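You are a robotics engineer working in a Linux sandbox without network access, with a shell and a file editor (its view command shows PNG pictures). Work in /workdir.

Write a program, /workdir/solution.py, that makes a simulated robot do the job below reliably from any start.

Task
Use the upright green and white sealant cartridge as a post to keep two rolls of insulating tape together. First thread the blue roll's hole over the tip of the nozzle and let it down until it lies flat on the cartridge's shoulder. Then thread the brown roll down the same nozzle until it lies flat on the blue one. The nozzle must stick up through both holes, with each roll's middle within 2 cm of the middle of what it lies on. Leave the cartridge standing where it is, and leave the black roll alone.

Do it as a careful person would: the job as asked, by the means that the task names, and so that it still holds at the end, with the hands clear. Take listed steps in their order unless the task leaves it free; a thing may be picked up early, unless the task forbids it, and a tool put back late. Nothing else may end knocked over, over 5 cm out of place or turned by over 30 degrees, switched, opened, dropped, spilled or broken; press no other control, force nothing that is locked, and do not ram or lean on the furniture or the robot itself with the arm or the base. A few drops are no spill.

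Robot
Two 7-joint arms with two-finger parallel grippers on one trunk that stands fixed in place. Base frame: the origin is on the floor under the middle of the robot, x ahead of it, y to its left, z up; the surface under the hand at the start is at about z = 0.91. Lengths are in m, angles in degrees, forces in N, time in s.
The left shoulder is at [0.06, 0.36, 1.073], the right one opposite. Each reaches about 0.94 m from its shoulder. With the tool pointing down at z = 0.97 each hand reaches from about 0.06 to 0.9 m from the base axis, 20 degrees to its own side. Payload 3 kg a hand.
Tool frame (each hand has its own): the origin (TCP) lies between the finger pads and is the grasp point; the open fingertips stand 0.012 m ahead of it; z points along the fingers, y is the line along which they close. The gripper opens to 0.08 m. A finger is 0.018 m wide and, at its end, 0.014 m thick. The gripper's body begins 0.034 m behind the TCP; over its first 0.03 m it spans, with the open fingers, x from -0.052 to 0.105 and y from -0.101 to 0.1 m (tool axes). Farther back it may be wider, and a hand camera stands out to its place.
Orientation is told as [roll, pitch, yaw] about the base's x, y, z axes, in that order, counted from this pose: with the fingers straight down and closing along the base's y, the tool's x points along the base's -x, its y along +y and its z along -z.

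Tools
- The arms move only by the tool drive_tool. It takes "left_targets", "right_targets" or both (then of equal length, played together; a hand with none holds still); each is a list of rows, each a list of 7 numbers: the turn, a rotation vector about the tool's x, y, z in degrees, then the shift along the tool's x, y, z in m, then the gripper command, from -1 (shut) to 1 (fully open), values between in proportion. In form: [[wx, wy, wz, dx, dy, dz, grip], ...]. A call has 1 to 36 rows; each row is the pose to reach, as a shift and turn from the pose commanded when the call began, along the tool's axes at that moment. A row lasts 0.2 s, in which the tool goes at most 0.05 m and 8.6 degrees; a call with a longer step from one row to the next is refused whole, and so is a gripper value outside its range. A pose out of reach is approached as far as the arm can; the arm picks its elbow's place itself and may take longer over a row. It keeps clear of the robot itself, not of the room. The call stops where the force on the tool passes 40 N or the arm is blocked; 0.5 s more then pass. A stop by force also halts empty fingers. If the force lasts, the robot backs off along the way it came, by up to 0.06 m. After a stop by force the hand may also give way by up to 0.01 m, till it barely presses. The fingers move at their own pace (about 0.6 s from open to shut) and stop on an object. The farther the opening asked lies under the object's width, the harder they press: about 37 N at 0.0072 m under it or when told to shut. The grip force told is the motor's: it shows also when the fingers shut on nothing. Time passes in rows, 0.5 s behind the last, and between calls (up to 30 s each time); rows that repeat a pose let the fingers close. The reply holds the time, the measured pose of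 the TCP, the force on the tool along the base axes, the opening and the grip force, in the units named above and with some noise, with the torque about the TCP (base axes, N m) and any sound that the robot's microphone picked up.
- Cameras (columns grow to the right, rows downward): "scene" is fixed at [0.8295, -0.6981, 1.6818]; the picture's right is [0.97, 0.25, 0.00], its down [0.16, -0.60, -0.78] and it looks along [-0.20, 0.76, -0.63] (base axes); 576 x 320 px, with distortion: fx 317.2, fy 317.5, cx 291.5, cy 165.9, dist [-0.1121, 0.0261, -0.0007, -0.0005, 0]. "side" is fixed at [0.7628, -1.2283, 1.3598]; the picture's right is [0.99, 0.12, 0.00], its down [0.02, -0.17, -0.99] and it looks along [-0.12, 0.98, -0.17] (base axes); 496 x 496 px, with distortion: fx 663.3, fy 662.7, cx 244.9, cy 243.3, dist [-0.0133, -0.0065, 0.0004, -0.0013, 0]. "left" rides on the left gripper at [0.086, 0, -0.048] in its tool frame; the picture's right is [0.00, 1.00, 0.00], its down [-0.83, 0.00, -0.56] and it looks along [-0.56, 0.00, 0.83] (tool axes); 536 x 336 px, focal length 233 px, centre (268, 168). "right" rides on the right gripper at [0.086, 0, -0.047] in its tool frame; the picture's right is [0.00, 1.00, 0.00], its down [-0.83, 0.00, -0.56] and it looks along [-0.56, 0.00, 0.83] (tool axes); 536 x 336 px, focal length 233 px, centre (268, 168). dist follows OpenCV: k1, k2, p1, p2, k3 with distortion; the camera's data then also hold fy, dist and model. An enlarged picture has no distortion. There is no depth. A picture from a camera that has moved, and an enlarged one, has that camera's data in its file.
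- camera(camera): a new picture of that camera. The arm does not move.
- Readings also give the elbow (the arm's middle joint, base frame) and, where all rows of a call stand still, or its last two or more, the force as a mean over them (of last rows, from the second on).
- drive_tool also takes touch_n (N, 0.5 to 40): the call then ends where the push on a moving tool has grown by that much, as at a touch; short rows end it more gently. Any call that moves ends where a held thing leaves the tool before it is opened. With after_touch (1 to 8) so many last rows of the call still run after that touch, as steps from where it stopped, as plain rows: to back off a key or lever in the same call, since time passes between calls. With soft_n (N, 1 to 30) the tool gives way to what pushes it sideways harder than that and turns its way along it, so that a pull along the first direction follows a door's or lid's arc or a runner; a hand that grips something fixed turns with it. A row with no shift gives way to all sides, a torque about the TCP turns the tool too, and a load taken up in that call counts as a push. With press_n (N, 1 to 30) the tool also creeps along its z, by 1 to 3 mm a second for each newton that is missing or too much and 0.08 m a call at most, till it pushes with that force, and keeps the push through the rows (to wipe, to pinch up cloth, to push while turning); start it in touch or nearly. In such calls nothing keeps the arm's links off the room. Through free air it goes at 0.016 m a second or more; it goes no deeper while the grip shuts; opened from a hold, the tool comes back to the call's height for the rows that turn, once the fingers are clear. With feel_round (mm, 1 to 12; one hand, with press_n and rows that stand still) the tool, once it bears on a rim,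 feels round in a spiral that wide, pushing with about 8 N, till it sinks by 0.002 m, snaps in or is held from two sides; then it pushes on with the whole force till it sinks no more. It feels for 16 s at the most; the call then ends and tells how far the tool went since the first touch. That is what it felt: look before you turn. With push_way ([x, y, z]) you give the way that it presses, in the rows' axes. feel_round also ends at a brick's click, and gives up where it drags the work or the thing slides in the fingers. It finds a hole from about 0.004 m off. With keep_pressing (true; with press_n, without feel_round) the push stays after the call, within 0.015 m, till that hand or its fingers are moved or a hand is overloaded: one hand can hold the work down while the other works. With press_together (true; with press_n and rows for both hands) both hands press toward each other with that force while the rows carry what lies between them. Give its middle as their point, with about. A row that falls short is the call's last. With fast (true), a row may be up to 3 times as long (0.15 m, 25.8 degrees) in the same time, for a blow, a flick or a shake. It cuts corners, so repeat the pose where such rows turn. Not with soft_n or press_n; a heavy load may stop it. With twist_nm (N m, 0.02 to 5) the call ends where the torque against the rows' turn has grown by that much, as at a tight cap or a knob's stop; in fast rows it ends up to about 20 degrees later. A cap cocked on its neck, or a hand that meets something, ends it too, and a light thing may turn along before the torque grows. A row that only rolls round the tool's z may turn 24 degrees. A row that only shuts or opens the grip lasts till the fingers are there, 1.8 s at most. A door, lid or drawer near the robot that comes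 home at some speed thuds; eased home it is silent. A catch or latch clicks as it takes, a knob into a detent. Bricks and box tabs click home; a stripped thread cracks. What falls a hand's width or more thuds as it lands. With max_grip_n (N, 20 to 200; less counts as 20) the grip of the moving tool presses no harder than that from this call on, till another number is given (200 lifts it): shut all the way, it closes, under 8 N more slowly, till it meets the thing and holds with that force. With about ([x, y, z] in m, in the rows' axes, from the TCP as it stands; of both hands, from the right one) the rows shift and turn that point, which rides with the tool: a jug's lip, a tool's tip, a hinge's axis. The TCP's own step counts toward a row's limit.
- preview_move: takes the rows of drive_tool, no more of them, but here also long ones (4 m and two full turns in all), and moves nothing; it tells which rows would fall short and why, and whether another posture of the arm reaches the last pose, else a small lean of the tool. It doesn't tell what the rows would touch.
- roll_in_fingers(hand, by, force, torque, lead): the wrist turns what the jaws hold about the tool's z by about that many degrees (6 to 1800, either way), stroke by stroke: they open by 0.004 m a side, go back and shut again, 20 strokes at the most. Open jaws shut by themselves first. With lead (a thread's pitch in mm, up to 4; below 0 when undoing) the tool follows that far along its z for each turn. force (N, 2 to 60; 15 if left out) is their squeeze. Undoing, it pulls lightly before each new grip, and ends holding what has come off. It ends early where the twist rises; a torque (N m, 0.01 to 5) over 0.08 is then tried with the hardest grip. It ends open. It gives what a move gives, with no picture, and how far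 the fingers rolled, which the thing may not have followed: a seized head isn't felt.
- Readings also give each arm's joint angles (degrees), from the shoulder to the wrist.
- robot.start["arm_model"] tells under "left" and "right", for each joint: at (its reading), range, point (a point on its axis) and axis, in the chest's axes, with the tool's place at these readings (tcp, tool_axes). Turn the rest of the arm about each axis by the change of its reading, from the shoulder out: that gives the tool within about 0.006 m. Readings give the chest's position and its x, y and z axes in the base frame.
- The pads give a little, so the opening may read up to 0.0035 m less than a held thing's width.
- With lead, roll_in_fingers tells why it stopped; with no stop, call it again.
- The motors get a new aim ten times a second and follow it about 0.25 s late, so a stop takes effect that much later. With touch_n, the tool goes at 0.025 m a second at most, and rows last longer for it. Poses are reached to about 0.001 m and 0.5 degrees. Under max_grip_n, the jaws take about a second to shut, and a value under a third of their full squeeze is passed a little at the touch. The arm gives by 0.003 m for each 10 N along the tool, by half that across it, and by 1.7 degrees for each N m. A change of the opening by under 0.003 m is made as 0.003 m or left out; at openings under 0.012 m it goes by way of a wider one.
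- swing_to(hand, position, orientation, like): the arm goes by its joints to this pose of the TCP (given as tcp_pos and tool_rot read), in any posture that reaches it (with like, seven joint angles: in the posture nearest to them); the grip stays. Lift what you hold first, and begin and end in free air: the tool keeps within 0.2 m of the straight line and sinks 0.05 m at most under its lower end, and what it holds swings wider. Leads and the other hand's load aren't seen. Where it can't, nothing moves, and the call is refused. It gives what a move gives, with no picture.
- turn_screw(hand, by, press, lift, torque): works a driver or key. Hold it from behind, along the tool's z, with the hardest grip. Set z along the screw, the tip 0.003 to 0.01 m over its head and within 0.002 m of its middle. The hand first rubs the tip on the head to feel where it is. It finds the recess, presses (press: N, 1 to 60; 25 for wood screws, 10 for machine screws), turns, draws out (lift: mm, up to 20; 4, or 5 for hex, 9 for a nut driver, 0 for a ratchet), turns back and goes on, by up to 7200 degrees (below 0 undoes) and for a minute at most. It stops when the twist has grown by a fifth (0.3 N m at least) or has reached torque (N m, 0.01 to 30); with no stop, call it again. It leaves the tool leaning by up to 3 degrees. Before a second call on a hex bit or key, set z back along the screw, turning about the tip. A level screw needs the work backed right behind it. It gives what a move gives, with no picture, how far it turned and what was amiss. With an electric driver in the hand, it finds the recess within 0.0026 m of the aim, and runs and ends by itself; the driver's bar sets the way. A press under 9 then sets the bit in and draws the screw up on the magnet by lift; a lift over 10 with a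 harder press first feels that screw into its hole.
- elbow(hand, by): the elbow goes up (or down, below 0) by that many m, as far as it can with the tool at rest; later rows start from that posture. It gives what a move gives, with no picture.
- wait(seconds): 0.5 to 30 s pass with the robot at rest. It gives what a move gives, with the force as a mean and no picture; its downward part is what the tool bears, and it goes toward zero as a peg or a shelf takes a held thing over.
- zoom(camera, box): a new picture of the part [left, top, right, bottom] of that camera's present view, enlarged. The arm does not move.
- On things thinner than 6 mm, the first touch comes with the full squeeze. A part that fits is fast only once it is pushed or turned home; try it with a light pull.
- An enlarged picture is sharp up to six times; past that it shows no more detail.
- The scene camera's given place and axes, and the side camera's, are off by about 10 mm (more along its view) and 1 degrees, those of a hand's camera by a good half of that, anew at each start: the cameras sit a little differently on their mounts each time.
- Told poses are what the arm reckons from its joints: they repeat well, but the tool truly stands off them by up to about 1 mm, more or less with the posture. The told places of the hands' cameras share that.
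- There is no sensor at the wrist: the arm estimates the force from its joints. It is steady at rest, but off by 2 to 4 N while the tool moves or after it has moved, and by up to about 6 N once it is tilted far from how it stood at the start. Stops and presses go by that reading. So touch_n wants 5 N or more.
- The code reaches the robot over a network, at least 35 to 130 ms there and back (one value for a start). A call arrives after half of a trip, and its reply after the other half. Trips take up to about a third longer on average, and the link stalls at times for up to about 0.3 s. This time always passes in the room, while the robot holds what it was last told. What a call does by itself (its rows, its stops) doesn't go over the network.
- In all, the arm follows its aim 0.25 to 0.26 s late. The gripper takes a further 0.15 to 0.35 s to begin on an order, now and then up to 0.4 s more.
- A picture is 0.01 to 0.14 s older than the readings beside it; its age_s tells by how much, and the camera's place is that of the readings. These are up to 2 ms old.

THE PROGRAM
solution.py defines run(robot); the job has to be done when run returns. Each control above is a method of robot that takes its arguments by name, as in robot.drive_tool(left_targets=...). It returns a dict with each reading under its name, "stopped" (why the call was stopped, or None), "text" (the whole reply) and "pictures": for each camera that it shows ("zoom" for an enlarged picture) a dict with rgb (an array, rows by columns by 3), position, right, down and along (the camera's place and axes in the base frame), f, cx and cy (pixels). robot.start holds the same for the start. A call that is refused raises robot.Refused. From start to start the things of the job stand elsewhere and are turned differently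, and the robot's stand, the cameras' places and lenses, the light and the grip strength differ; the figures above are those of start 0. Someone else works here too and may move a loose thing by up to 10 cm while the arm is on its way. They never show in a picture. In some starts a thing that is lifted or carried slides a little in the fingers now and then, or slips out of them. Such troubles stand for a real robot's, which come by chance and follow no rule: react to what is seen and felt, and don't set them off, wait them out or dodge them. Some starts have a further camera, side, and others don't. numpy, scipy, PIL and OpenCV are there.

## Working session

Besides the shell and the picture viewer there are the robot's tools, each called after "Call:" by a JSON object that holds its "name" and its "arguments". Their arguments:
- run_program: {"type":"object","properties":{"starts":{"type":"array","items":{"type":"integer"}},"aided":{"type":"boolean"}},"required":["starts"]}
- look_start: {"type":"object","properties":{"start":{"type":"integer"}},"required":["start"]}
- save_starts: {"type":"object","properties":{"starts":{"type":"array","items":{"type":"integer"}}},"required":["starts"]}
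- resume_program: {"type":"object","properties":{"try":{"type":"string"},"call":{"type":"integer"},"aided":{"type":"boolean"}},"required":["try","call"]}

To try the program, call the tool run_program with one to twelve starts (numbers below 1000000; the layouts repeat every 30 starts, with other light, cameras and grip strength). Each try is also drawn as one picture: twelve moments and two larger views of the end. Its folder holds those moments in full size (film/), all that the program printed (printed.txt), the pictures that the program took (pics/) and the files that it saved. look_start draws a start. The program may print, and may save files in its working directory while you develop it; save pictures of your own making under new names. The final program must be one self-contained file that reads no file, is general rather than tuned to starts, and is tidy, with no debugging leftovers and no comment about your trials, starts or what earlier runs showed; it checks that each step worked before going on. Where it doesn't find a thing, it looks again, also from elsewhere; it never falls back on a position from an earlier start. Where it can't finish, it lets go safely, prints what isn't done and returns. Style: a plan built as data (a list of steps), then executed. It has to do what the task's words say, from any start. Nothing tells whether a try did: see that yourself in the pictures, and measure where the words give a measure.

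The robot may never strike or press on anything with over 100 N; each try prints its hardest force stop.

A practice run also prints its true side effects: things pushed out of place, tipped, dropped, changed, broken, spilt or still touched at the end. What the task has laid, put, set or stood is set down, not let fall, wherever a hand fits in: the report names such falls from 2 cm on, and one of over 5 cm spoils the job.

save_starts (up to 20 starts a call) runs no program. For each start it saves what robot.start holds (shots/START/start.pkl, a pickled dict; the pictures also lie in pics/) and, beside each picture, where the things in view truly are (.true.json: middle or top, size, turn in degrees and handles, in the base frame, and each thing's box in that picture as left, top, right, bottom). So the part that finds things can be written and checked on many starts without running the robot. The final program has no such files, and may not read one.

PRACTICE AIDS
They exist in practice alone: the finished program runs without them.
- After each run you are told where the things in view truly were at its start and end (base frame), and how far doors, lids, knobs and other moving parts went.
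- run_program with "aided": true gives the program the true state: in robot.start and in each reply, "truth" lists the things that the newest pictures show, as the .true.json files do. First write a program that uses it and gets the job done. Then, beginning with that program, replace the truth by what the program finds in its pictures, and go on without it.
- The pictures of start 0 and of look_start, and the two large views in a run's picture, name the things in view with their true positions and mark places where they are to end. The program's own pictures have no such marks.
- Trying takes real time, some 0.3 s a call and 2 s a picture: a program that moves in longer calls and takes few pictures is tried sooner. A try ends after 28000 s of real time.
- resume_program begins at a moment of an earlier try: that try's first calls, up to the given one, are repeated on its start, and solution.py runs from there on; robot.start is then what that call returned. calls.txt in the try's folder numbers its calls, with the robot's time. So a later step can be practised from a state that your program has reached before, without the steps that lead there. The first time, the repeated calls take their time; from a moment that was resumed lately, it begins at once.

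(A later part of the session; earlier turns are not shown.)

```bash
cd /workdir && cat vis.py && cat util.py && cat t_find.py
```

```text
import cv2
import numpy as np
from scipy.ndimage import maximum_filter1d, uniform_filter1d
from scipy.spatial.transform import Rotation

UP = np.array([0.0, 0.0, 1.0])
COUNTER_Z, COUNTER_DEPTH, SINK_FROM_PANEL = 0.91, 0.605, 0.445
ROLL_R, CORE_R, HOLE_R, ROLL_H = 0.034, 0.0193, 0.0187, 0.019
TUBE_R, SHOULDER_Z, TIP_Z = 0.024, COUNTER_Z + 0.216, COUNTER_Z + 0.283
LABEL_Z = COUNTER_Z + np.array([0.007, 0.027, 0.083, 0.2065])
HUES = {"blue": np.array([-0.5, -0.5, 1.0]), "brown": np.array([1.0, -0.6, -0.4]),
        "black": np.array([-0.25, -0.25, -0.25]), "green": np.array([-0.5, 1.0, -0.5]),
        "light": np.full(3, 1 / 3)}


def unit(v):
    return v / np.maximum(np.linalg.norm(v, axis=-1, keepdims=True), 1e-12)


def turned(rotvec):
    return Rotation.from_rotvec(rotvec).as_matrix()


def circle(count):
    angle = (np.arange(count) + 0.5) * 2 * np.pi / count
    return np.stack([np.cos(angle), np.sin(angle), 0 * angle], -1)


class View:
    """A picture in logarithmic colours, with the camera that took it."""

    def __init__(self, picture, tool=None, mount=None):
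        self.log = cv2.GaussianBlur(np.log(picture["rgb"].astype(np.float32) + 16), (0, 0), 0.7)
        self.origin = np.array(picture["position"], float)
        self.axes = np.array([picture[k] for k in ("right", "down", "along")], float).T
        self.focal = np.array([picture["f"], picture.get("fy", picture["f"])])
        self.centre = np.array([picture["cx"], picture["cy"]]) - 0.5
        self.dist = picture.get("dist")
        self.tool = tool
        if mount is not None:
            self.origin = self.origin + self.axes @ mount[:3]
            self.axes = self.axes @ turned(mount[3:])

    def project(self, points):
        local = (points - self.origin) @ self.axes
        ahead = local[..., 2:] > 0.01
        xy = local[..., :2] / np.where(ahead, local[..., 2:], 1)
        if self.dist is not None:
            k1, k2, p1, p2, k3 = self.dist
            r2 = (xy ** 2).sum(-1, keepdims=True)
            ahead = ahead & (r2 < 2)
            cross = 2 * xy[..., :1] * xy[..., 1:]
            xy = (xy * (1 + r2 * (k1 + r2 * (k2 + r2 * k3)))
                  + cross * [p1, p2] + (r2 + 2 * xy ** 2) * [p2, p1])
        return np.where(ahead, xy * self.focal + self.centre, -1e3)

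    def inside(self, pixels, border=1):
        return ((pixels > border) & (pixels < np.array(self.log.shape[1::-1]) - 1 - border)).all(-1)

    def colours(self, pixels):
        flat = np.clip(pixels, -1e3, 1e4).reshape(-1, 2).astype(np.float32)
        padded = np.resize(flat, (-(-len(flat) // 256), 256, 2))
        values = cv2.remap(self.log, padded, None, cv2.INTER_LINEAR, borderMode=cv2.BORDER_REPLICATE)
        return values.reshape(-1, 3)[:len(flat)].reshape(*pixels.shape[:-1], 3)

    def hue(self, points, name):
        """How strongly the picture shows a hue at these points (nan outside the picture)."""
        pixels = self.project(points)
        return np.where(self.inside(pixels), self.colours(pixels) @ HUES[name], np.nan)

    def sees(self, points):
        """Which points lie in the picture and not behind the fingers of the camera's own hand."""
        seen = self.inside(self.project(points), 3)
        if self.tool is not None:
            position, axes, width = self.tool
            eye = (self.origin - position) @ axes
            local = (points - position) @ axes
            for x in (0.0105, 0.0, -0.0105):
                share = (x - eye[0]) / np.minimum(local[..., 0] - eye[0], -1e-6)
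                hit = eye + share[..., None] * (local - eye)
                aside, z = np.abs(hit[..., 1]) - width / 2, hit[..., 2]
                flare = np.clip(-0.006 - z, 0, 0.016)
                seen &= ~((share < 1) & (z < 0.0135) & (aside > -0.001) & (aside < 0.0155 + flare))
        return seen


class Outline:
    """Points on the edges of a thing: each has a tangent, a side, and the colour change toward that side."""

    def __init__(self):
        self.parts = []

    def add(self, points, tangent, side, change, shown=True, line=False):
        n = len(points)
        self.parts.append([points] + [np.broadcast_to(v, (n, 3)) for v in (tangent, side, change)]
                          + [np.broadcast_to(v, n) for v in (shown, line)])
        return self

    def edge(self, start, end, count, side, change, shown=True):
        return self.add(np.linspace(start, end, count), unit(np.subtract(end, start)), side, change, shown)

    def arrays(self):
        return [np.concatenate(column) for column in zip(*self.parts)]


def fit_outline(view, outline_of, guess, spread, reaches, faintest=0.06, hidden=True):
    """Moves a model's parameters until its outline lies on the picture's edges.

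    Returns the parameters, the share of the outline in view that found an edge, and their covariance.
    """
    guess, spread = np.array(guess, float), np.array(spread, float)
    x, share, cover = guess.copy(), 0.0, np.diag(spread ** 2)
    for reach in reaches:
        points, tangent, side, change, shown, line = outline_of(x).arrays()
        use = shown & (view.sees(points) if hidden else view.inside(view.project(points), 3))
        if use.sum() < 12:
            return x, 0.0, cover
        points, tangent, side, change, line = (v[use] for v in (points, tangent, side, change, line))
        pixels = view.project(points)
        normal = unit(view.project(points + 1e-4 * tangent) - pixels)[:, ::-1] * [1, -1]
        normal *= np.sign(((view.project(points + 1e-4 * side) - pixels) * normal).sum(1))[:, None]
        steps = np.arange(-reach - 2, reach + 2.1, 0.5)
        profile = (view.colours(pixels[:, None] + steps[:, None] * normal[:, None]) * change[:, None]).sum(-1)
        ridge = profile[:, 4:-4] - np.maximum(profile[:, :-8], profile[:, 8:]) * 0.5 \
            - (profile[:, :-8] + profile[:, 8:]) * 0.25
        response = np.where(line[:, None], ridge, profile[:, 6:-2] - profile[:, 2:-6])
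        steps = steps[4:-4]
        peak = (response * np.exp(-0.5 * (steps / reach) ** 2))[:, 1:-1].argmax(1) + 1
        before, top, after = (response[np.arange(len(peak)), peak + k] for k in (-1, 0, 1))
        offset = steps[peak] + np.clip(0.25 * (after - before) / np.maximum(2 * top - before - after, 1e-6),
                                       -0.5, 0.5)
        strength = np.clip(top / faintest - 0.5, 0, 1)
        slope = np.stack([((view.project(outline_of(x + 1e-2 * d).arrays()[0][use]) - pixels) * normal).sum(1)
                          for d in np.diag(spread)], 1) / 1e-2
        move = np.zeros(len(x))
        for scale in np.geomspace(reach, max(0.5, reach / 6), 6):
            weight = strength / (1 + ((offset - slope @ move) / scale) ** 2) ** 2
            normal_matrix = (slope.T * weight) @ slope / 2 + np.eye(len(x))
            move = np.linalg.solve(normal_matrix, (slope.T * weight) @ offset / 2 + (guess - x) / spread)
        x = x + move * spread
        share = float(np.mean((np.abs(offset - slope @ move) < 1.2) & (top > faintest)))
        cover = np.linalg.inv(normal_matrix) * np.outer(spread, spread)
    return x, share, cover


# ---- the hand camera's mount
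PAD = [0.00875, 0.009, 0.0082, -0.0055, 0.010]

def pad_outline(width):
    """The edges of the two dark finger pads that face the hand's camera, in the tool frame."""
    a, thick, root, back, tip = PAD
    outline, light = Outline(), HUES["light"]
    for s in (1, -1):
        y = s * width / 2
        outline.edge((a, y + s * thick, back + 0.001), (a, y + s * thick, tip - 0.002), 12, (0, s, 0), light)
        outline.edge((a - 0.003, y + s * root, back), (-a + 0.002, y + s * root, back), 10, (0, s, 0), light)
        outline.edge((a - 0.0003, y + s * 0.001, tip), (a - 0.0003, y + s * 0.008, tip), 8, (0, 0, 1), light)
        outline.edge((-a, y + s * 0.001, back), (-a, y + s * 0.007, back), 8, (0, 0, -1), light)
        outline.edge((-a, y, back + 0.0005), (-a, y, back + 0.005), 5, (0, -s, 0), light)
    return outline


def find_mount(picture, tool):
    """How the hand camera truly sits, as shift and turn in its own axes, from where it shows the pads."""
    view = View(picture)
    position, axes, width = tool
    points, tangent, side, change, _, _ = pad_outline(width).arrays()
    points, tangent, side = position + points @ axes.T, tangent @ axes.T, side @ axes.T
    grid = np.stack(np.meshgrid(*(np.arange(-r, r + 1, 1.0) / 1000 for r in (12, 12)),
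                                np.arange(-22, 23, 2) / 1000), -1).reshape(-1, 3)
    pixels = view.project(points)
    normal = unit(view.project(points + 1e-4 * tangent) - pixels)[:, ::-1] * [1, -1]
    normal *= np.sign(((view.project(points + 1e-4 * side) - pixels) * normal).sum(1))[:, None]
    pixels = view.project(points - (grid @ view.axes.T)[:, None])
    contrast = (view.colours(pixels + 2.5 * normal) - view.colours(pixels - 2.5 * normal)).mean(-1)
    start = grid[np.clip(contrast, -0.2, 0.7).sum(1).argmax()]

    def outline_of(x):
        local = ((points - view.origin) @ view.axes - x[:3]) @ turned([0, 0, x[3]])
        return Outline().add(view.origin + local @ view.axes.T, tangent, side, change)

    x, share, _ = fit_outline(view, outline_of, [*start, 0], [0.005] * 3 + [0.008], (4, 3, 2), 0.12, False)
    return np.array([*x[:3], 0, 0, x[3]]), share


# ---- the room
class Corner:
    """The counter's front corner at the tall panel: u runs to the back wall, v into the panel."""

    def __init__(self, x, y, yaw):
        self.pose = np.array([x, y, yaw])
        self.origin = np.array([x, y, 0.0])
        self.axes = turned([0, 0, yaw])

    def local(self, points):
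        return (points - self.origin) @ self.axes

    def place(self, u, v, z=COUNTER_Z):
        return self.origin + np.stack(np.broadcast_arrays(u, v, z), -1) @ self.axes.T


def search_corner(views, near):
    """The corner whose panel, back wall and sink edges best match the pictures, around a point on the counter."""
    cell, best, found = 0.008, -np.inf, None
    u, v = np.meshgrid(np.arange(-0.72, 0.72, cell), np.arange(-0.8, 0.6, cell), indexing="ij")

    def shifted(grid, du, dv):
        return np.roll(grid, (-round(du / cell), -round(dv / cell)), (0, 1))

    def edges(grid, axis, length, full):
        step = np.nan_to_num(np.roll(grid, -1, axis) - np.roll(grid, 1, axis))
        run = uniform_filter1d(np.clip(step / full, -1, 1), round(length / cell), 1 - axis)
        return maximum_filter1d(run, 3, axis)

    for yaw in np.radians(np.arange(-72, 73, 3)):
        points = Corner(*near[:2], yaw).place(u, v)
        score = 0
        for view in views:
            pixels = view.project(points)
            colours = np.where(view.inside(pixels)[..., None], view.colours(pixels), np.nan)
            light, blue = colours.mean(-1), colours[..., 2] - colours[..., 0]
            score = (score + 2 * shifted(edges(-light, 1, COUNTER_DEPTH, 0.3), COUNTER_DEPTH / 2, 0)
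                     + shifted(edges(light, 0, SINK_FROM_PANEL, 0.2), COUNTER_DEPTH, -SINK_FROM_PANEL / 2)
                     + shifted(edges(-blue, 1, 0.48, 0.15), 0.26, -SINK_FROM_PANEL)
                     + shifted(edges(blue, 0, 0.4, 0.15), 0.02, -SINK_FROM_PANEL - 0.2))
        score[(u > 0.02) | (u < -COUNTER_DEPTH) | (v < 0) | (v > 0.55)] = -np.inf
        if score.max() > best:
            best, found = score.max(), Corner(*points.reshape(-1, 3)[score.argmax(), :2], yaw)
    return found, best


def corner_outline(pose, eye):
    corner = Corner(*pose)
    at, (u, v, _) = corner.place, corner.axes.T
    light, blue, top = HUES["light"], np.array([-1.0, 0, 1.0]), COUNTER_Z + 0.002
    facing = corner.local(eye)[1] < -0.03
    return (Outline()
            .edge(at(0.02, 0), at(COUNTER_DEPTH - 0.02, 0), 50, -v, light, facing)
            .edge(at(0, 0, COUNTER_Z + 0.02), at(0, 0, COUNTER_Z + 0.4), 20, -u, light, facing)
            .edge(at(COUNTER_DEPTH, -0.03), at(COUNTER_DEPTH, -0.5), 30, u, light, facing)
            .edge(at(0.04, -SINK_FROM_PANEL, top), at(0.48, -SINK_FROM_PANEL, top), 25, -v, blue)
            .edge(at(SINK_FRONT, -0.47, top), at(SINK_FRONT, -0.75, top), 12, u, blue)
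            .edge(at(SINK_BACK, -0.47, top), at(SINK_BACK, -0.75, top), 12, -u, blue))

SINK_FRONT, SINK_BACK = 0.02, 0.505

# ---- the cartridge
def search_cartridge(views):
    """The place where the pictures together best show the green label with white below it."""
    x, y = np.meshgrid(np.arange(0.1, 1.15, 0.008), np.arange(-1, 1, 0.008))
    feet = np.stack([x, y, 0 * x], -1).reshape(-1, 1, 3)
    heights = np.linspace(LABEL_Z[2] + 0.012, LABEL_Z[3] - 0.012, 6)[:, None] * UP
    score = 0
    for view in views:
        toward = unit((view.origin - feet) * [1, 1, 0])
        front, aside = feet + TUBE_R * toward, 1.7 * TUBE_R * np.cross(UP, toward)

        def green(points):
            return np.clip(np.nan_to_num(view.hue(points, "green")) / 0.3 - 0.5, 0, 1).mean(1)

        plain = np.array([LABEL_Z[1:3].mean(), LABEL_Z[2] - 0.012, LABEL_Z[3] + 0.012])[:, None] * UP
        score = score + np.maximum(green(front + heights) + 0.3 * green(front + LABEL_Z[:2].mean() * UP)
                                   - green(front + plain)
                                   - (green(feet + aside + heights) + green(feet - aside + heights)) / 2, 0)
    return feet[score.argmax(), 0, :2], score.max()


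def cartridge_outline(xy, eye, top=LABEL_Z[3]):
    foot = np.array([*xy[:2], 0.0])
    toward = (eye - foot) * [1, 1, 0]
    gap = max(np.linalg.norm(toward), 1e-6)
    toward, cosine = toward / gap, min(TUBE_R / gap, 1.0)
    outline, green, ring = Outline(), HUES["green"], circle(48)
    for s in (1, -1):
        out = cosine * toward + s * np.sqrt(1 - cosine ** 2) * np.cross(UP, toward)
        outline.edge(foot + TUBE_R * out + (LABEL_Z[2] + 0.005) * UP, foot + TUBE_R * out + (top - 0.005) * UP,
                     14, -out, green, cosine < 0.8)
    for z, green_side in zip(LABEL_Z[1:], (-UP, UP, -UP)):
        outline.add(foot + TUBE_R * ring + z * UP, np.cross(UP, ring), green_side, green,
                    (ring @ toward > cosine + 0.2) & (z <= top))
    return outline


# ---- the rolls
def search_roll(view, colour, centres, axes=np.eye(3)):
    """How much the picture looks like the roll at each of these middles."""
    top = centres[:, None] + ROLL_H / 2 * axes[:, 2]
    face = top + np.concatenate([r * circle(10) for r in (0.0235, 0.030)]) @ axes.T
    around = top + 0.052 * circle(12) @ axes.T
    on, off = view.hue(face, colour), view.hue(around, colour)
    level = np.nan_to_num(np.sort(off, 1)[:, 4:5], nan=np.inf)
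    match = np.clip(np.nan_to_num(on - level) / ROLL_CONTRAST[colour], -0.5, 1).mean(1)
    if colour == "black":
        for other in ("blue", "brown"):
            match = match - np.maximum(search_roll(view, other, centres, axes), 0)
    return match

ROLL_CONTRAST = {"blue": 0.8, "brown": 0.35, "black": 0.55}

def roll_outline(centre, axes, eye, colour, covered=False):
    ring = circle(48) @ axes.T
    up = axes[:, 2] * np.sign((eye - centre) @ axes[:, 2])
    tangent, top, bottom = np.cross(up, ring), centre + ROLL_H / 2 * up, centre - ROLL_H / 2 * up
    facing = (unit(eye - centre - ROLL_R * ring) * ring).sum(1)
    change = HUES[colour] + (0.4 * HUES["black"] if colour != "black" else 0)
    return (Outline()
            .add(top + (ROLL_R - 0.0003) * ring, tangent, -ring, change, facing < 0)
            .add(bottom + (ROLL_R - 0.0003) * ring, tangent, -ring, change, (facing > 0) & (not covered))
            .add(top + CORE_R * ring, tangent, ring, np.array([0.7, 0.5, -0.2]), line=True))
import pickle,numpy as np,cv2,json,glob
def load(i): return pickle.load(open(f'/workdir/shots/{i}/start.pkl','rb'))
def truth(i):
    out={}
    for cam in ['scene','side','right','left']:
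        try: T=json.load(open(f'/workdir/shots/{i}/pics/000_{cam}.true.json'))['things']
        except: continue
        if len(T)==3:
            return dict(blue=np.array(T[0]['centre']),cart=np.array(T[1]['centre']),brown=np.array(T[2]['centre']))
def project(p,X):
    d=np.asarray(X,float)-p['position']
    z=d@p['along']; zz=np.where(z>1e-3,z,1e-3)
    x=d@p['right']/zz; y=d@p['down']/zz
    ok=z>1e-3
    if 'dist' in p:
        k1,k2,p1,p2,k3=p['dist']; r2=x*x+y*y
        ok=ok&(r2<1.8)
        g=1+k1*r2+k2*r2**2+k3*r2**3
        x,y=x*g+2*p1*x*y+p2*(r2+2*x*x), y*g+p1*(r2+2*y*y)+2*p2*x*y
    u=p['f']*x+p['cx']; v=p.get('fy',p['f'])*y+p['cy']
    return np.where(ok,u,-1e4),np.where(ok,v,-1e4)
def rectify(p,x0,x1,y0,y1,res,z=0.91):
    xs=np.arange(x1,x0,-res); ys=np.arange(y1,y0,-res)
    X=np.stack(np.broadcast_arrays(xs[:,None],ys[None,:],z),-1)
    u,v=project(p,X)
    return cv2.remap(p['rgb'],(u-.5).astype('f4'),(v-.5).astype('f4'),cv2.INTER_LINEAR)
from util import *; from kin import untold; import vis; from vis import *
import time,sys
np.set_printoptions(precision=1,suppress=True,linewidth=200)
R={}
for i in range(int(sys.argv[1]),int(sys.argv[2])):
    s=load(i);T=truth(i);V={};t=time.time()
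    for c,p in s['pictures'].items():
        if c in('left','right'):
            tool=(np.array(s[c+'_tcp_pos']),untold(s[c+'_tool_rot']),s[c+'_width'])
            V[c]=View(p,tool,find_mount(p,tool)[0])
        elif c=='scene': V[c]=View(p)
    xy,sc=search_cartridge(list(V.values()))
    co,cs=search_corner(list(V.values()),xy)
    o=[];poses=[]
    for c in('right','left'):
        v=V[c]
        x,sh,cv=fit_outline(v,lambda x:cartridge_outline(x,v.origin),xy,[.01,.01],(6,4,2))
        p,sh2,cv=fit_outline(v,lambda x:corner_outline(x,v.origin),co.pose,[.015,.015,.03],(7,5,3,2))
        o+=[c[0],(x-T['cart'][:2])*1000,'%.2f'%sh,(p-co.pose)*[1000,1000,57.3],'%.2f'%sh2]
        if sh>.45 and sh2>.35: poses.append(p-[*(x-T['cart'][:2]),0])
    u,w=np.meshgrid(np.arange(.0,.6,.004),np.arange(-.55,0,.004)); C=co.place(u.ravel(),w.ravel(),.9195)
    for col in('blue','brown','black'):
        S=sum(maximum_filter1d(maximum_filter1d(np.maximum(search_roll(v,col,C),0).reshape(u.shape),3,0),3,1).ravel()**2 for v in V.values())
        o+=[col,(C[S.argmax()]-T[col])[:2]*1000 if col in T else C[S.argmax()][:2]*1000,'%.1f'%S.max()]
        if col=='black': R.setdefault(i%30,{'p':[]})['black']=C[S.argmax()]
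    R[i%30]['p']+=poses
    print(i,(xy-T['cart'][:2])*1000,'%.1f'%sc,'room %.0f %.1f'%(np.degrees(co.pose[2]),cs),*o)
print(time.time()-t)
pickle.dump(R,open('rooms1.pkl','wb'))
```

```bash
cd /workdir && cat feas.py && cat solution.py | tail -80 && ls runs runs/006_start28 && cat runs/006_start28/printed.txt | head -80
```

```text
from util import *; from kin import *; from vis import *
import sys
RM=pickle.load(open('rooms1.pkl','rb'))
def room(i):
    P=np.array(RM[i]['p']); m=np.median(P,0) if len(P) else None
    yaw=np.round(m[2]/(np.pi/4))*np.pi/4
    # remove yaw error about the middle of the panel
    c=Corner(m[0],m[1],m[2]); mid=c.place(.3,0); c2=Corner(0,0,yaw); o=mid-c2.place(.3,0)
    return Corner(o[0],o[1],yaw)
def clear(C,r,co,cart,rolls,top=SHOULDER_Z):
    L=co.local(C); u,v,z=L[...,0],L[...,1],L[...,2]
    d=np.hypot(np.maximum(-u,0),np.maximum(-v,0))
    d=np.minimum(d,COUNTER_DEPTH-u)
    d=np.minimum(d,np.hypot(np.maximum(-u,0),np.maximum(z-np.where(v<-.44,.93,.905),0)))
    def cyl(c,R,t): return np.hypot(np.maximum(np.hypot(C[...,0]-c[0],C[...,1]-c[1])-R,0),np.maximum(z-t,0))
    d=np.minimum(d,cyl(cart,.024,top)); d=np.minimum(d,cyl(cart,.003,TIP_Z))
    for c in rolls: d=np.minimum(d,cyl(c,.034,.929))
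    d=np.minimum(d,np.hypot(C[...,0]+.14,C[...,1])-.06)
    return d-r
if __name__=='__main__':
  for i in range(19,30):
    T=truth(i); co=room(i); bl=RM[i]['black']
    print(i,'cart',co.local(T['cart'])[:2].round(3),'blue',co.local(T['blue'])[:2].round(3),'brown',co.local(T['brown'])[:2].round(3))
    for h in('right','left'):
        A=Arm(h); line=''
        H=np.arange(-90,181,5.)
        for name,c,z,ths,e in(('top',T['cart'],1.215,(40,50,60,70),.006),('dn',T['cart'],1.143,(40,50,60),.006),('blue',T['blue'],.927,(20,40,50),.006),('brown',T['brown'],.927,(20,40,50),.006)):
            line+=' | '+name
            for th in ths:
                f=np.c_[np.cos(np.radians(H)),np.sin(np.radians(H))]
                P=np.c_[c[:2]-e*f,0*H+z]
                q,ix=A.ik(P,aim(H,th+0*H),3)
                ok=(np.minimum(q-A.lo,A.hi-q)>.05).all(1); q,ix=q[ok],ix[ok]
                if len(q)==0: line+='   --  '; continue
                C,r=A.balls(q)
                d=clear(C,r,co,T['cart'],[x for x in (T['blue'],T['brown'],bl) if x is not c])
                d[:,-6:]+=.02; d[:,-12:-8]+=.01
                d=d.min(1); s=np.minimum(d,.015)+np.minimum(q[:,3],1)*.005; k=s.argmax()
                line+=' %3.0f/%3.0f'%(d[k]*1000,np.degrees(q[k,3]))
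        print('   ',h[0],line)
    def frames(s,q):
        q=np.atleast_2d(q); th=q*SIGN+ZERO
        R=np.broadcast_to(np.eye(3),(len(q),3,3)); p=np.broadcast_to(s.base,(len(q),3)); out=[]
        for i,(a,d,al) in enumerate(DH):
            x,y,z=R[...,0],R[...,1],R[...,2]
            if al: y,z=(z,-y) if al>0 else (-z,y)
            p=p+a*x+d*z
            c,sn=np.cos(th[:,i:i+1]),np.sin(th[:,i:i+1])
            R=np.stack([c*x+sn*y,c*y-sn*x,z],-1); out.append((p*s.m,R*s.m[:,None]))
        out.append(((p+TOOL*R[...,2])*s.m,R*s.m[:,None]*s.m))
        return out
    def balls(s,q):
        F=s.frames(q); C=[];Rr=[]
        for k,b in list(LINKS.items())+[(8,HAND)]:
            b=np.array(b); p,R=F[k-1]
            C.append(p[:,None]+b[:,:3]@R.transpose(0,2,1)); Rr.append(b[:,3])
        return np.concatenate(C,1),np.concatenate(Rr)
    def ik(s,p,R,step=2):
        """all postures; returns q (n,7) and index of pose"""
        p=np.atleast_2d(p)*s.m; R=R.reshape(-1,3,3)*s.m[:,None]*s.m
        q7=np.arange(s.lo[6],s.hi[6],np.radians(step))
        idx=np.repeat(np.arange(len(p)),len(q7)); t7=np.tile(q7,len(p))[:,None]+ZERO[6]
        x7,y7,z7=R[idx,:,0],R[idx,:,1],R[idx,:,2]
        x6=np.cos(t7)*x7-np.sin(t7)*y7; z6=np.sin(t7)*x7+np.cos(t7)*y7; y6=-z7
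        v=s.base-(p[idx]-TOOL*z7-WRIST*x6)
        A,B=np.hypot(UPPER,CRANK),np.hypot(FORE,CRANK)
        out=[];ii=[]
        with np.errstate(invalid='ignore',divide='ignore'):
            t4=-(np.arctan(CRANK/UPPER)+np.arctan(CRANK/FORE)+np.arccos((dot(v,v)-A*A-B*B)/(2*A*B)))
            c4,s4=np.cos(t4),np.sin(t4)
            a=CRANK-CRANK*c4-UPPER*s4; b=-FORE+CRANK*s4-UPPER*c4
            vx,vy=dot(v,x6),dot(v,y6)
            for w in(1,-1):
                t6=np.arctan2(vx,vy)+w*np.arccos(b/np.hypot(vx,vy))
                z5=np.sin(t6)*x6+np.cos(t6)*y6; x5=np.cos(t6)*x6-np.sin(t6)*y6
                t5=np.arctan2(dot(v,z6)/a,dot(v,x5)/a)
                x4=np.cos(t5)*x5+np.sin(t5)*z6
                x3=c4*x4-s4*z5; z3=s4*x4+c4*z5
                for k in(1,-1):
                    t2=k*np.arccos(z3[:,2:]); t1=np.arctan2(k*z3[:,1:2],k*z3[:,:1])
                    x2=np.hstack([np.cos(t1)*np.cos(t2),np.sin(t1)*np.cos(t2),-np.sin(t2)])
                    z2=np.hstack([-np.sin(t1),np.cos(t1),0*t1])
                    t3=np.arctan2(dot(x3,z2),dot(x3,x2))
                    q=(np.hstack([t1,t2,t3,t4,t5,t6,t7])-ZERO)*SIGN
                    q=s.lo+(q-s.lo)%(2*np.pi)
                    ok=(q<s.hi).all(1)
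                    out.append(q[ok]); ii.append(idx[ok])
        return np.concatenate(out),np.concatenate(ii)
def track(A,q,p,R,n=8):
    q=np.atleast_2d(q).copy(); p0,R0=A.frames(q)[-1]
    for k in range(n+3):
        F=A.frames(q); pt,Rt=F[-1]; left=max(n-k,1)
        e=np.concatenate([p-pt,Rotation.from_matrix(R@Rt.transpose(0,2,1)).as_rotvec()],1)/left
        ax=np.stack([f[1][...,2] for f in F[:7]],1)*SIGN[:,None]*A.m[1]; o=np.stack([f[0] for f in F[:7]],1)
        J=np.concatenate([np.cross(ax,pt[:,None]-o),ax],2)
        q+=(J@np.linalg.solve(J.transpose(0,2,1)@J+1e-5*np.eye(6),e[...,None]))[...,0]
    return q
def run(robot):
    A=Arm('right'); st={'r':robot.start}
    np.set_printoptions(precision=1,suppress=True,linewidth=200)
    def go(p,h,t,pick):
        q,_=A.ik(p,aim(h,t),1); ok=(np.minimum(q-A.lo,A.hi-q)>.1).all(1)&(q[:,1]>0); q=q[ok]
        E=A.frames(q)[3][0]; k=(E@pick).argmax()
        try: st['r']=r=robot.swing_to(hand='right',position=list(p),orientation=list(told(aim(h,t))),like=list(np.degrees(q[k])))
        except robot.Refused as e: print('refused',np.degrees(q[k]),e); return
        print('want',np.degrees(q[k]),'got',r['right_joint angles'],r['right_tcp_pos'],r['right_tool_rot'],r['clock'],r['stopped'])
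    def move(d,n,g=1,**k):
        R=untold(st['r']['right_tool_rot']); q=np.radians(st['r']['right_joint angles']); p=np.array(st['r']['right_tcp_pos'])+d
        pred=track(A,q,p,R)[0]; d=R.T@np.array(d)
        st['r']=r=robot.drive_tool(right_targets=[[0,0,0,*(d*i/n),g] for i in range(1,n+1)],**k)
        print('  pred',np.degrees(pred),'got',r['right_joint angles'],(np.array(r['right_tcp_pos'])-p)*1000,r['right_tool_rot'],r['right_contact_force'],r['stopped'],r['clock'])
    go([.7,-.36,1.25],0,50,[0,0,1])
    go([.85,-.36,1.22],0,50,[0,0,1])
    move([.05,0,0],5); move([.03,0,0],5); move([.02,0,0],5); move([.008,0,0],5); move([.01,0,0],5); move([0,0,-.07],8); move([.01,0,0],4,touch_n=6); move([-.1,0,.07],8)
    go([.85,-.36,1.22],0,50,[0,1,.3])
    move([0,0,0],5); move([.05,0,0],5); move([.03,0,0],5); move([.02,0,0],5); move([0,0,-.07],8,touch_n=6); move([-.1,0,.07],8)
    go([.958,-.36,1.22],0,50,[0,-1,.3])
    move([0,0,-.07],8);move([-.1,0,.07],8)
    go([.75,-.36,1.22],0,50,[0,-1,0])
    move([0,0,-.07],8);move([0.1,0,.07],8)
runs:
003_start0
004_start0
005_start1
005_start2
006_start28

runs/006_start28:
calls.txt
film
film.png
pics
printed.txt
solution.py
want [ 157.7    8.1 -158.   121.5    8.3   16.1 -186. ] got [150.7, 8.6, -151.1, 121.4, 11.6, 16.2, -188.2] [0.6998, -0.3599, 1.2503] [-0.3, 50.1, 179.7] 5.7 None
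want [   0.    20.1   -0.    90.2    0.    19.7 -180. ] got [-0.4, 20.1, 0.4, 90.2, -0.1, 19.7, -180.3] [0.8499, -0.3603, 1.2203] [0.3, 50.0, -179.5] 10.8 None
  pred [  -0.3   30.7    0.4   73.8   -0.1   25.5 -180.3] got [-0.7, 30.8, 0.9, 73.8, -0.6, 25.5, -180.1] [ 0.  -0.2 -0.8] [0.3, 49.9, -179.5] [-1.4, -0.4, 1.9] None 12.3
  pred [  -0.6   38.9    0.9   60.6   -0.6   30.6 -180.1] got [-0.8, 38.7, 1.1, 60.8, -0.9, 30.4, -179.9] [-0.6  0.2  0.6] [0.3, 50.0, -179.5] [-1.1, 0.3, 1.8] None 13.9
  pred [  -0.6   46.2    1.1   48.2   -1.    35.7 -180.1] got [-0.7, 46.4, 1.3, 47.7, -1.2, 35.9, -179.9] [ 0.2  0.1 -0.4] [0.3, 50.0, -179.5] [-1.2, -0.5, 1.7] None 15.4
  pred [  -0.6   50.9    1.3   39.9   -1.2   39.2 -180. ] got [-0.6, 51.2, 1.3, 39.4, -1.2, 39.4, -180.0] [ 0.5 -0.1  0. ] [0.3, 50.0, -179.5] [0.3, 0.1, 1.6] None 17.2
  pred [  -0.3   57.2    0.7   28.9   -0.6   43.9 -180.3] got [-0.3, 58.2, 1.2, 26.7, -1.1, 45.1, -180.1] [-5.4  0.5  0.1] [0.3, 50.0, -179.5] [0.0, -0.6, 1.4] None 18.6
  pred [  -0.    77.5    2.     1.5   -1.9   51.  -180.4] got [-0.6, 49.7, 1.1, 52.3, -1.2, 27.9, -179.8] [-0.2 -0.6 -0.6] [0.3, 50.0, -179.5] [1.7, -0.9, 2.0] None 20.7
  pred [  -0.6   54.6    1.2   43.7   -1.1   31.7 -180. ] got [-0.6, 54.5, 1.2, 43.8, -1.3, 31.7, -179.9] [-0.4  0.4  1. ] [0.3, 50.0, -179.5] [-1.6, 0.2, 2.0] None 22.1
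  pred [  -1.3   24.5    1.5   83.5   -1.1   22.  -179.7] got [-2.1, 24.6, 2.5, 83.5, -2.0, 21.9, -179.1] [ 0.3  0.  -0.5] [0.3, 50.0, -179.5] [-1.1, -0.4, -0.6] None 24.3
want [  37.7   27.   -44.9   88.    37.8   24.7 -203. ] got [34.6, 25.6, -40.7, 88.4, 33.7, 23.8, -200.8] [0.8497, -0.3599, 1.2198] [0.1, 49.9, -179.8] 26.2 None
  pred [  34.6   25.5  -40.7   88.4   33.7   23.7 -200.9] got [34.6, 25.6, -40.7, 88.4, 33.5, 23.8, -200.7] [ 0.1 -0.2  0. ] [0.2, 49.9, -179.8] [-0.2, -0.8, 0.7] None 27.7
  pred [  26.9   36.3  -37.8   71.9   36.3   30.1 -199. ] got [26.2, 36.2, -36.9, 71.7, 35.2, 30.1, -198.4] [0.3 0.  0.1] [0.2, 49.8, -179.8] [-1.3, 0.3, 0.4] None 29.3
  pred [  21.    44.   -35.7   58.5   35.8   35.1 -195.7] got [20.8, 43.7, -35.1, 58.6, 35.3, 34.9, -195.5] [-0.4 -0.1  0.7] [0.2, 49.8, -179.8] [-0.3, 1.2, 0.4] None 30.9
  pred [  16.    50.8  -34.4   45.5   35.2   40.  -192.2] got [15.9, 50.7, -34.0, 45.6, 34.8, 39.8, -192.1] [0.1 0.7 0.1] [0.2, 49.9, -179.8] [-0.8, 0.2, 1.3] None 32.7
  pred [  18.7   49.7  -31.9   57.7   37.5   29.4 -197.1] got [19.4, 50.3, -33.6, 57.4, 39.5, 29.9, -197.9] [ 0.2 -0.4 -0.1] [0.2, 49.9, -179.8] [-0.1, -1.7, 1.0] None 36.1
  pred [  34.8   25.7  -41.    88.3   33.7   23.9 -200.8] got [34.6, 25.7, -40.8, 88.3, 33.6, 23.8, -200.7] [ 0.3  0.8 -0.7] [0.2, 49.9, -179.7] [-0.8, 0.1, 1.9] None 38.2
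want [ -18.5   61.6   58.    34.5  -59.6   48.3 -166. ] got [-10.1, 53.3, 24.9, 38.3, -25.8, 41.3, -172.3] [0.9578, -0.3601, 1.2209] [0.2, 50.1, -179.8] 40.9 None
  pred [ -13.2   50.4   23.5   54.   -28.    29.1 -167.7] got [-13.1, 50.4, 23.4, 54.0, -27.9, 29.1, -167.8] [ 0.   0.1 -0.8] [0.3, 50.0, -179.8] [-0.3, 1.1, 1.9] None 43.0
  pred [ -24.2   24.2   28.3   87.   -23.9   22.4 -165.2] got [-24.4, 24.3, 28.6, 86.9, -24.0, 22.4, -165.2] [0.4 0.1 0. ] [0.2, 50.0, -179.8] [-1.5, 0.2, 0.0] None 45.2
want [ -67.4   82.6  114.7  108.4 -108.9   74.  -136. ] got [-73.1, 67.5, 106.9, 107.5, -97.3, 60.5, -133.5] [0.7503, -0.3602, 1.2195] [0.0, 49.9, -179.9] 48.5 None
  pred [ -74.5   70.2  101.1  112.6 -104.2   56.1 -128.7] got [-74.6, 69.6, 100.9, 112.5, -103.7, 55.6, -128.7] [-0.1  0.3  0.4] [0.0, 49.9, -179.8] [0.4, 1.7, 1.0] None 50.6
  pred [ -55.1   68.4   99.    84.   -97.7   58.8 -142. ] got [-54.9, 68.9, 99.5, 83.9, -98.1, 59.5, -142.2] [ 0.3 -0.5 -0.1] [-0.1, 49.7, -179.9] [-1.9, 1.3, -0.3] None 52.8
```

View /workdir/start0/pics/000_scene.png

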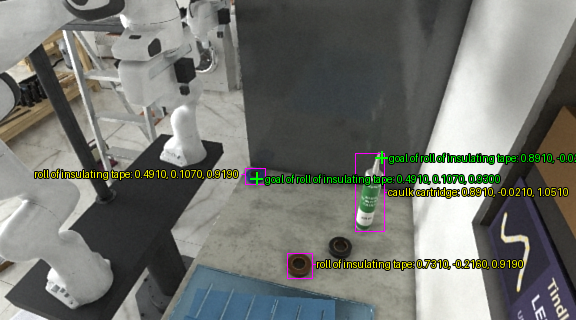

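View /workdir/start0/pics/000_right.png

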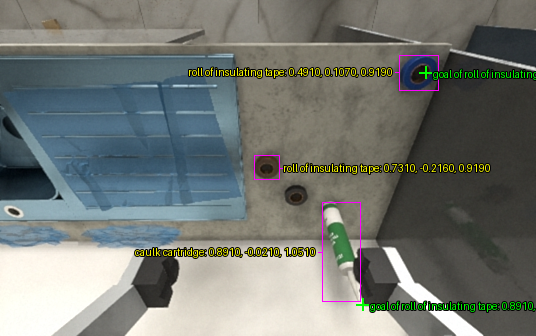

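```bash
cd /workdir && sed -i 's/range(19,30)/range(0,30)/' feas.py && time python3 feas.py; cat shots/0/pics/000_right.true.json | head -80
```

```text
0 cart [ 0.448 -0.183] blue [ 0.048 -0.055] brown [ 0.288 -0.378]
    r  | top   --    49/ 48  46/ 58  44/ 58 | dn  16/ 43  22/ 57  27/ 60 | blue  -6/123  17/128  17/131 | brown  29/ 82  24/ 76  17/101
    l  | top   --     --    16/ 47  30/ 53 | dn   --    20/ 46  18/ 55 | blue  -6/141  17/143  16/146 | brown   --    29/ 59  17/ 62
1 cart [ 0.233 -0.226] blue [ 0.029 -0.038] brown [ 0.219 -0.371]
    r  | top  25/ 63  25/ 83  19/ 91  21/ 99 | dn  15/ 65  22/ 91  19/ 98 | blue  -9/119   6/128  13/109 | brown  17/114  20/130  16/130
    l  | top  15/ 97  25/111  19/114  20/106 | dn  15/104  22/115  19/115 | blue  -9/158   6/137  13/158 | brown  17/ 93  20/ 96  16/ 97
2 cart [ 0.161 -0.028] blue [ 0.253 -0.068] brown [ 0.048 -0.337]
    r  | top   --     2/ 48  19/ 57  21/ 61 | dn -14/ 41   2/ 60  19/ 62 | blue   --    20/ 59  23/ 59 | brown  23/114  29/ 99  17/ 75
    l  | top -14/134   2/164  19/166  16/165 | dn -14/142   2/144  19/169 | blue   3/146  20/155  15/162 | brown  29/159  29/171  29/171
3 cart [ 0.479 -0.098] blue [ 0.367 -0.096] brown [ 0.167 -0.292]
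    r  | top  15/ 74  18/ 84  19/ 90  21/ 94 | dn  16/ 82  18/ 90  19/ 94 | blue  17/101  19/111  16/111 | brown  29/142  29/132  23/126
    l  | top  12/ 64  18/ 72  19/ 78  21/ 83 | dn  16/ 70  18/ 80  19/ 84 | blue  17/ 96  19/105  15/115 | brown  29/107  29/114  17/115
4 cart [ 0.439 -0.126] blue [ 0.291 -0.123] brown [ 0.285 -0.383]
    r  | top   --     --     --     --   | dn   --     --     --   | blue   --    29/ 47  23/ 56 | brown  29/ 59  26/ 60  23/ 61
    l  | top   --    15/ 48  22/ 58  22/ 59 | dn  16/ 44  15/ 58  22/ 61 | blue  16/ 91  23/ 99  19/ 78 | brown  24/ 59  21/ 57  16/ 72
5 cart [ 0.318 -0.07 ] blue [ 0.213 -0.1  ] brown [ 0.067 -0.22 ]
    r  | top   --    17/ 40  20/ 56  23/ 61 | dn   6/ 31  17/ 55  20/ 59 | blue  21/ 72  17/ 89  17/ 88 | brown  29/ 96  19/ 98  23/104
    l  | top  20/ 56  17/ 67  20/ 74  23/ 79 | dn  16/ 65  17/ 75  20/ 81 | blue  17/ 95  17/109  16/119 | brown  29/115  19/125  18/119
6 cart [ 0.274 -0.251] blue [ 0.484 -0.163] brown [ 0.194 -0.394]
    r  | top  29/ 57  23/ 59  19/ 77  17/ 87 | dn  16/ 58  16/ 65  19/ 85 | blue   --   -46/ 42 -27/ 36 | brown  24/112  16/123  20/126
    l  | top  35/ 76  16/ 94  19/103  17/103 | dn  16/ 85  16/100  19/106 | blue -58/ 30 -15/ 58  -1/ 66 | brown  26/ 83  16/ 98  16/ 83
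7 cart [ 0.572 -0.26 ] blue [ 0.074 -0.114] brown [ 0.198 -0.356]
    r  | top -10/ 37   7/ 59  24/ 58  19/ 61 | dn  -9/ 54   7/ 66  16/ 62 | blue  16/146  19/156  20/160 | brown  29/133  29/124  23/122
    l  | top   --     --     --     --   | dn   --     --     --   | blue  16/133  19/140  15/140 | brown  29/ 66  29/ 80  23/ 83
8 cart [ 0.346 -0.037] blue [ 0.403 -0.15 ] brown [ 0.275 -0.253]
    r  | top   --     --     --     --   | dn   --     --     --   | blue   --     --     --   | brown  29/ 41  29/ 58  23/ 58
    l  | top  -5/ 84  11/ 84  20/ 88  24/ 83 | dn  -5/ 90  11/ 94  20/ 94 | blue  16/ 73  21/ 87  19/ 57 | brown  29/ 94  24/ 99  17/108
9 cart [ 0.334 -0.065] blue [ 0.243 -0.191] brown [ 0.071 -0.279]
    r  | top  22/ 61  19/ 73  23/ 78  17/ 82 | dn  16/ 70  19/ 78  23/ 83 | blue  26/ 72  22/ 94  23/102 | brown  18/124  29/118  23/115
    l  | top  22/ 77  19/ 87  23/ 92  17/100 | dn  16/ 85  19/ 94  23/ 98 | blue  26/102  22/116  19/107 | brown  16/123  29/129  23/130
10 cart [ 0.177 -0.331] blue [ 0.045 -0.163] brown [ 0.071 -0.291]
    r  | top  50/ 57  49/ 59  46/ 61  44/ 61 | dn  16/ 60  22/ 64  27/ 64 | blue  29/ 60  22/ 60  17/ 72 | brown  29/ 57  24/ 61  17/ 71
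    l  | top  50/ 40  49/ 58  46/ 60  44/ 58 | dn  16/ 58  22/ 58  27/ 58 | blue  20/ 96  18/113  17/116 | brown  23/ 75  24/ 82  17/ 96
11 cart [ 0.394 -0.034] blue [ 0.291 -0.171] brown [ 0.154 -0.215]
    r  | top   --     --     --     --   | dn   --     --     --   | blue   --    29/ 57  21/ 59 | brown  29/ 59  29/ 61  23/ 72
    l  | top -21/ 32  -3/ 31   9/ 38  20/ 31 | dn  -8/ 40   5/ 45  17/ 43 | blue  29/ 70  25/ 96  16/ 92 | brown  29/104  21/119  20/114
12 cart [ 0.241 -0.034] blue [ 0.055 -0.07 ] brown [ 0.111 -0.195]
    r  | top  -8/ 98   8/ 73  17/104  20/107 | dn  -8/103   8/ 81  17/108 | blue   7/127  15/126  18/125 | brown  29/120  27/115  23/117
    l  | top   --     --     --     --   | dn   --     --     --   | blue   7/ 87  15/ 96  18/101 | brown  29/ 58  27/ 74  23/ 79
13 cart [ 0.4  -0.08] blue [ 0.415 -0.177] brown [ 0.183 -0.224]
    r  | top  16/ 91  20/ 98  22/103  17/107 | dn  16/ 97  20/103  22/107 | blue  19/ 99  16/110  16/102 | brown  29/132  23/126  22/134
    l  | top  16/ 77  20/ 83  22/ 88  17/ 97 | dn  16/ 86  20/ 90  22/ 94 | blue  22/ 68  16/ 83  12/ 93 | brown  28/115  17/123  17/116
14 cart [ 0.318 -0.146] blue [ 0.167 -0.074] brown [ 0.265 -0.383]
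    r  | top   --     --     --    44/ 40 | dn   --     --    27/ 45 | blue   9/ 58  17/ 73  23/ 73 | brown  29/ 58  25/ 62  15/ 63
    l  | top  16/ 64  22/ 73  27/ 79  34/ 80 | dn  16/ 72  22/ 79  27/ 81 | blue   9/107  17/109  21/110 | brown   --    23/ 58  17/ 58
15 cart [ 0.445 -0.121] blue [ 0.189 -0.18 ] brown [ 0.082 -0.4  ]
    r  | top   --     --     --     --   | dn   --     --     --   | blue  29/ 58  22/ 85  16/ 90 | brown  29/127  29/115  23/108
    l  | top  16/ 52  17/ 62  17/ 69  17/ 71 | dn  16/ 60  17/ 70  17/ 74 | blue  29/108  22/120  16/115 | brown  29/103  29/111  23/112
16 cart [ 0.131 -0.273] blue [ 0.149 -0.126] brown [ 0.043 -0.253]
    r  | top  50/ 40  49/ 58  46/ 60  44/ 59 | dn  16/ 58  22/ 59  27/ 61 | blue   --     --     --   | brown  16/ 78  26/ 59  23/ 62
    l  | top   --     --    46/ 30  44/ 46 | dn   --     --    27/ 49 | blue   --    16/ 57  19/ 63 | brown  20/ 58  22/ 58  22/ 72
17 cart [ 0.266 -0.177] blue [ 0.462 -0.178] brown [ 0.236 -0.29 ]
    r  | top  19/ 69  28/ 84  15/ 89  25/ 98 | dn  16/ 79  22/ 92  15/ 95 | blue   --    15/ 51  17/ 51 | brown  18/117  16/125  21/121
    l  | top  50/104  49/109  24/ 83  19/100 | dn  16/110  22/114  15/107 | blue -33/ 34 -23/ 58 -23/ 69 | brown  18/ 95  16/106  21/106
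18 cart [ 0.196 -0.07 ] blue [ 0.047 -0.049] brown [ 0.075 -0.299]
    r  | top  28/ 57  17/ 62  20/ 69  23/ 72 | dn  16/ 62  17/ 69  20/ 74 | blue  -8/ 65  11/ 80  20/ 87 | brown  29/106  29/ 97  23/ 94
    l  | top   --     --     --     --   | dn   --     --     --   | blue  -8/ 76  11/ 87  20/ 87 | brown  29/ 72  29/ 83  23/ 86
19 cart [ 0.145 -0.193] blue [ 0.282 -0.036] brown [ 0.043 -0.197]
    r  | top  15/ 90  16/101  24/109  23/112 | dn  15/ 97  16/107  24/114 | blue -22/ 57 -10/ 55  -2/ 57 | brown  26/119  15/116  23/118
    l  | top  50/ 63  40/113  17/ 95  21/103 | dn  16/113  22/ 87  16/102 | blue -22/ 92 -20/ 89 -25/107 | brown  19/133  15/121  20/125
20 cart [ 0.469 -0.284] blue [ 0.038 -0.211] brown [ 0.109 -0.336]
    r  | top  50/ 57  49/ 59  46/ 59  44/ 61 | dn  16/ 58  22/ 60  27/ 63 | blue  29/121  17/113  17/113 | brown  29/128  29/119  23/109
    l  | top   --     --    18/ 48  16/ 56 | dn   --    15/ 47  20/ 58 | blue  17/113  17/135  19/139 | brown  29/109  29/116  23/117
21 cart [ 0.477 -0.19 ] blue [ 0.251 -0.114] brown [ 0.206 -0.377]
    r  | top   --    49/ 47  46/ 58  44/ 59 | dn  16/ 42  22/ 58  27/ 58 | blue  16/ 91  19/102  15/106 | brown  29/108  29/100  23/ 96
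    l  | top -33/ 31  19/ 56  46/ 63  44/ 65 | dn  16/ 53  22/ 62  27/ 67 | blue  16/113  16/ 93  15/119 | brown  29/ 83  29/ 93  23/ 95
22 cart [ 0.322 -0.029] blue [ 0.226 -0.141] brown [ 0.13  -0.374]
    r  | top   --     --     --     --   | dn   --     --     --   | blue   --    29/ 44  23/ 54 | brown  29/ 72  29/ 60  23/ 60
    l  | top -13/ 73   3/ 72  20/ 73  29/ 65 | dn -13/ 82   3/ 84  20/ 81 | blue  18/106  16/115  17/106 | brown  29/106  29/110  23/112
23 cart [ 0.034 -0.183] blue [ 0.389 -0.063] brown [ 0.23 -0.37]
    r  | top  26/101  26/103  19/105  16/115 | dn  16/106  22/108  19/111 | blue   --    17/ 50  16/ 59 | brown  29/ 96  21/ 90  16/110
    l  | top  20/ 81  22/131  19/118  16/125 | dn  16/ 68  16/116  18/125 | blue  -2/ 51   3/ 64   7/ 66 | brown  25/ 63  20/ 68  17/ 79
24 cart [ 0.098 -0.256] blue [ 0.093 -0.083] brown [ 0.204 -0.165]
    r  | top   --     --     --     --   | dn   --     --     --   | blue   --     --     --   | brown   --     --     --  
    l  | top  50/ 83  49/ 83  39/ 83  20/ 84 | dn  16/ 93  22/ 91  27/ 90 | blue  18/141  19/150  15/141 | brown  17/ 99  20/ 70  16/ 63
25 cart [ 0.202 -0.099] blue [ 0.291 -0.089] brown [ 0.192 -0.326]
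    r  | top  16/118  19/124  20/129  22/133 | dn  16/124  19/130  20/134 | blue  -0/ 69  16/ 84  22/ 81 | brown  29/130  29/138  23/141
    l  | top   --     --     --     --   | dn   --     --     --   | blue   --     --     --   | brown   --     --     --  
26 cart [ 0.058 -0.348] blue [ 0.352 -0.089] brown [ 0.21  -0.304]
    r  | top  50/ 95  49/ 94  46/ 94  44/ 96 | dn  16/107  16/102  25/106 | blue  21/ 57  29/ 71  23/ 73 | brown  19/102  19/111  16/111
    l  | top  50/ 94  49/100  46/104  44/108 | dn  16/101  22/106  27/110 | blue  21/ 67  18/ 81  15/ 89 | brown  18/ 89  29/ 86  23/ 88
27 cart [ 0.115 -0.203] blue [ 0.097 -0.055] brown [ 0.055 -0.34 ]
    r  | top  50/ 59  49/ 63  46/ 64  30/ 63 | dn  16/ 61  22/ 61  27/ 66 | blue -10/ 54  -2/ 77  -3/ 79 | brown  18/ 84  16/106  17/109
    l  | top  20/ 80  28/ 89  30/ 91  30/ 90 | dn  16/ 82  17/ 91  27/ 94 | blue -10/ 94  -2/ 98  -3/102 | brown  18/ 65  16/ 87  17/ 89
28 cart [ 0.275 -0.179] blue [ 0.127 -0.192] brown [ 0.053 -0.339]
    r  | top   --     --     --     --   | dn   --     --     --   | blue  29/ 59  29/ 63  18/ 66 | brown  29/ 81  29/ 71  23/ 66
    l  | top   --     --    38/ 34  37/ 47 | dn   --    22/ 32  27/ 50 | blue  22/ 61  24/ 88  18/ 88 | brown  29/ 61  29/ 73  23/ 76
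29 cart [ 0.154 -0.296] blue [ 0.037 -0.258] brown [ 0.032 -0.389]
    r  | top   --    49/ 52  46/ 58  44/ 58 | dn  16/ 48  22/ 58  27/ 59 | blue  28/ 60  29/ 64  23/ 58 | brown  16/ 65  18/ 72  19/ 71
    l  | top   --     --     --     --   | dn   --     --     --   | blue  25/ 60  29/ 59  19/ 70 | brown   --    18/ 54  16/ 58
{"time_s": 0.0, "things": [{"name": "roll of insulating tape", "centre": [0.491, 0.107, 0.919], "size": [0.068, 0.068, 0.019], "yaw": -79.0, "tilt": 0, "foot_top_z": [0.91, 0.929], "box": [399, 55, 438, 90]}, {"name": "caulk cartridge", "centre": [0.891, -0.021, 1.051], "size": [0.048, 0.048, 0.283], "yaw": 11.0, "tilt": 0, "foot_top_z": [0.91, 1.193], "box": [322, 202, 360, 301]}, {"name": "roll of insulating tape", "centre": [0.731, -0.216, 0.919], "size": [0.068, 0.068, 0.019], "yaw": 52.0, "tilt": 0, "foot_top_z": [0.91, 0.929], "box": [254, 155, 279, 179]}]}
real	0m19.428s
user	0m19.011s
sys	0m0.408s
```

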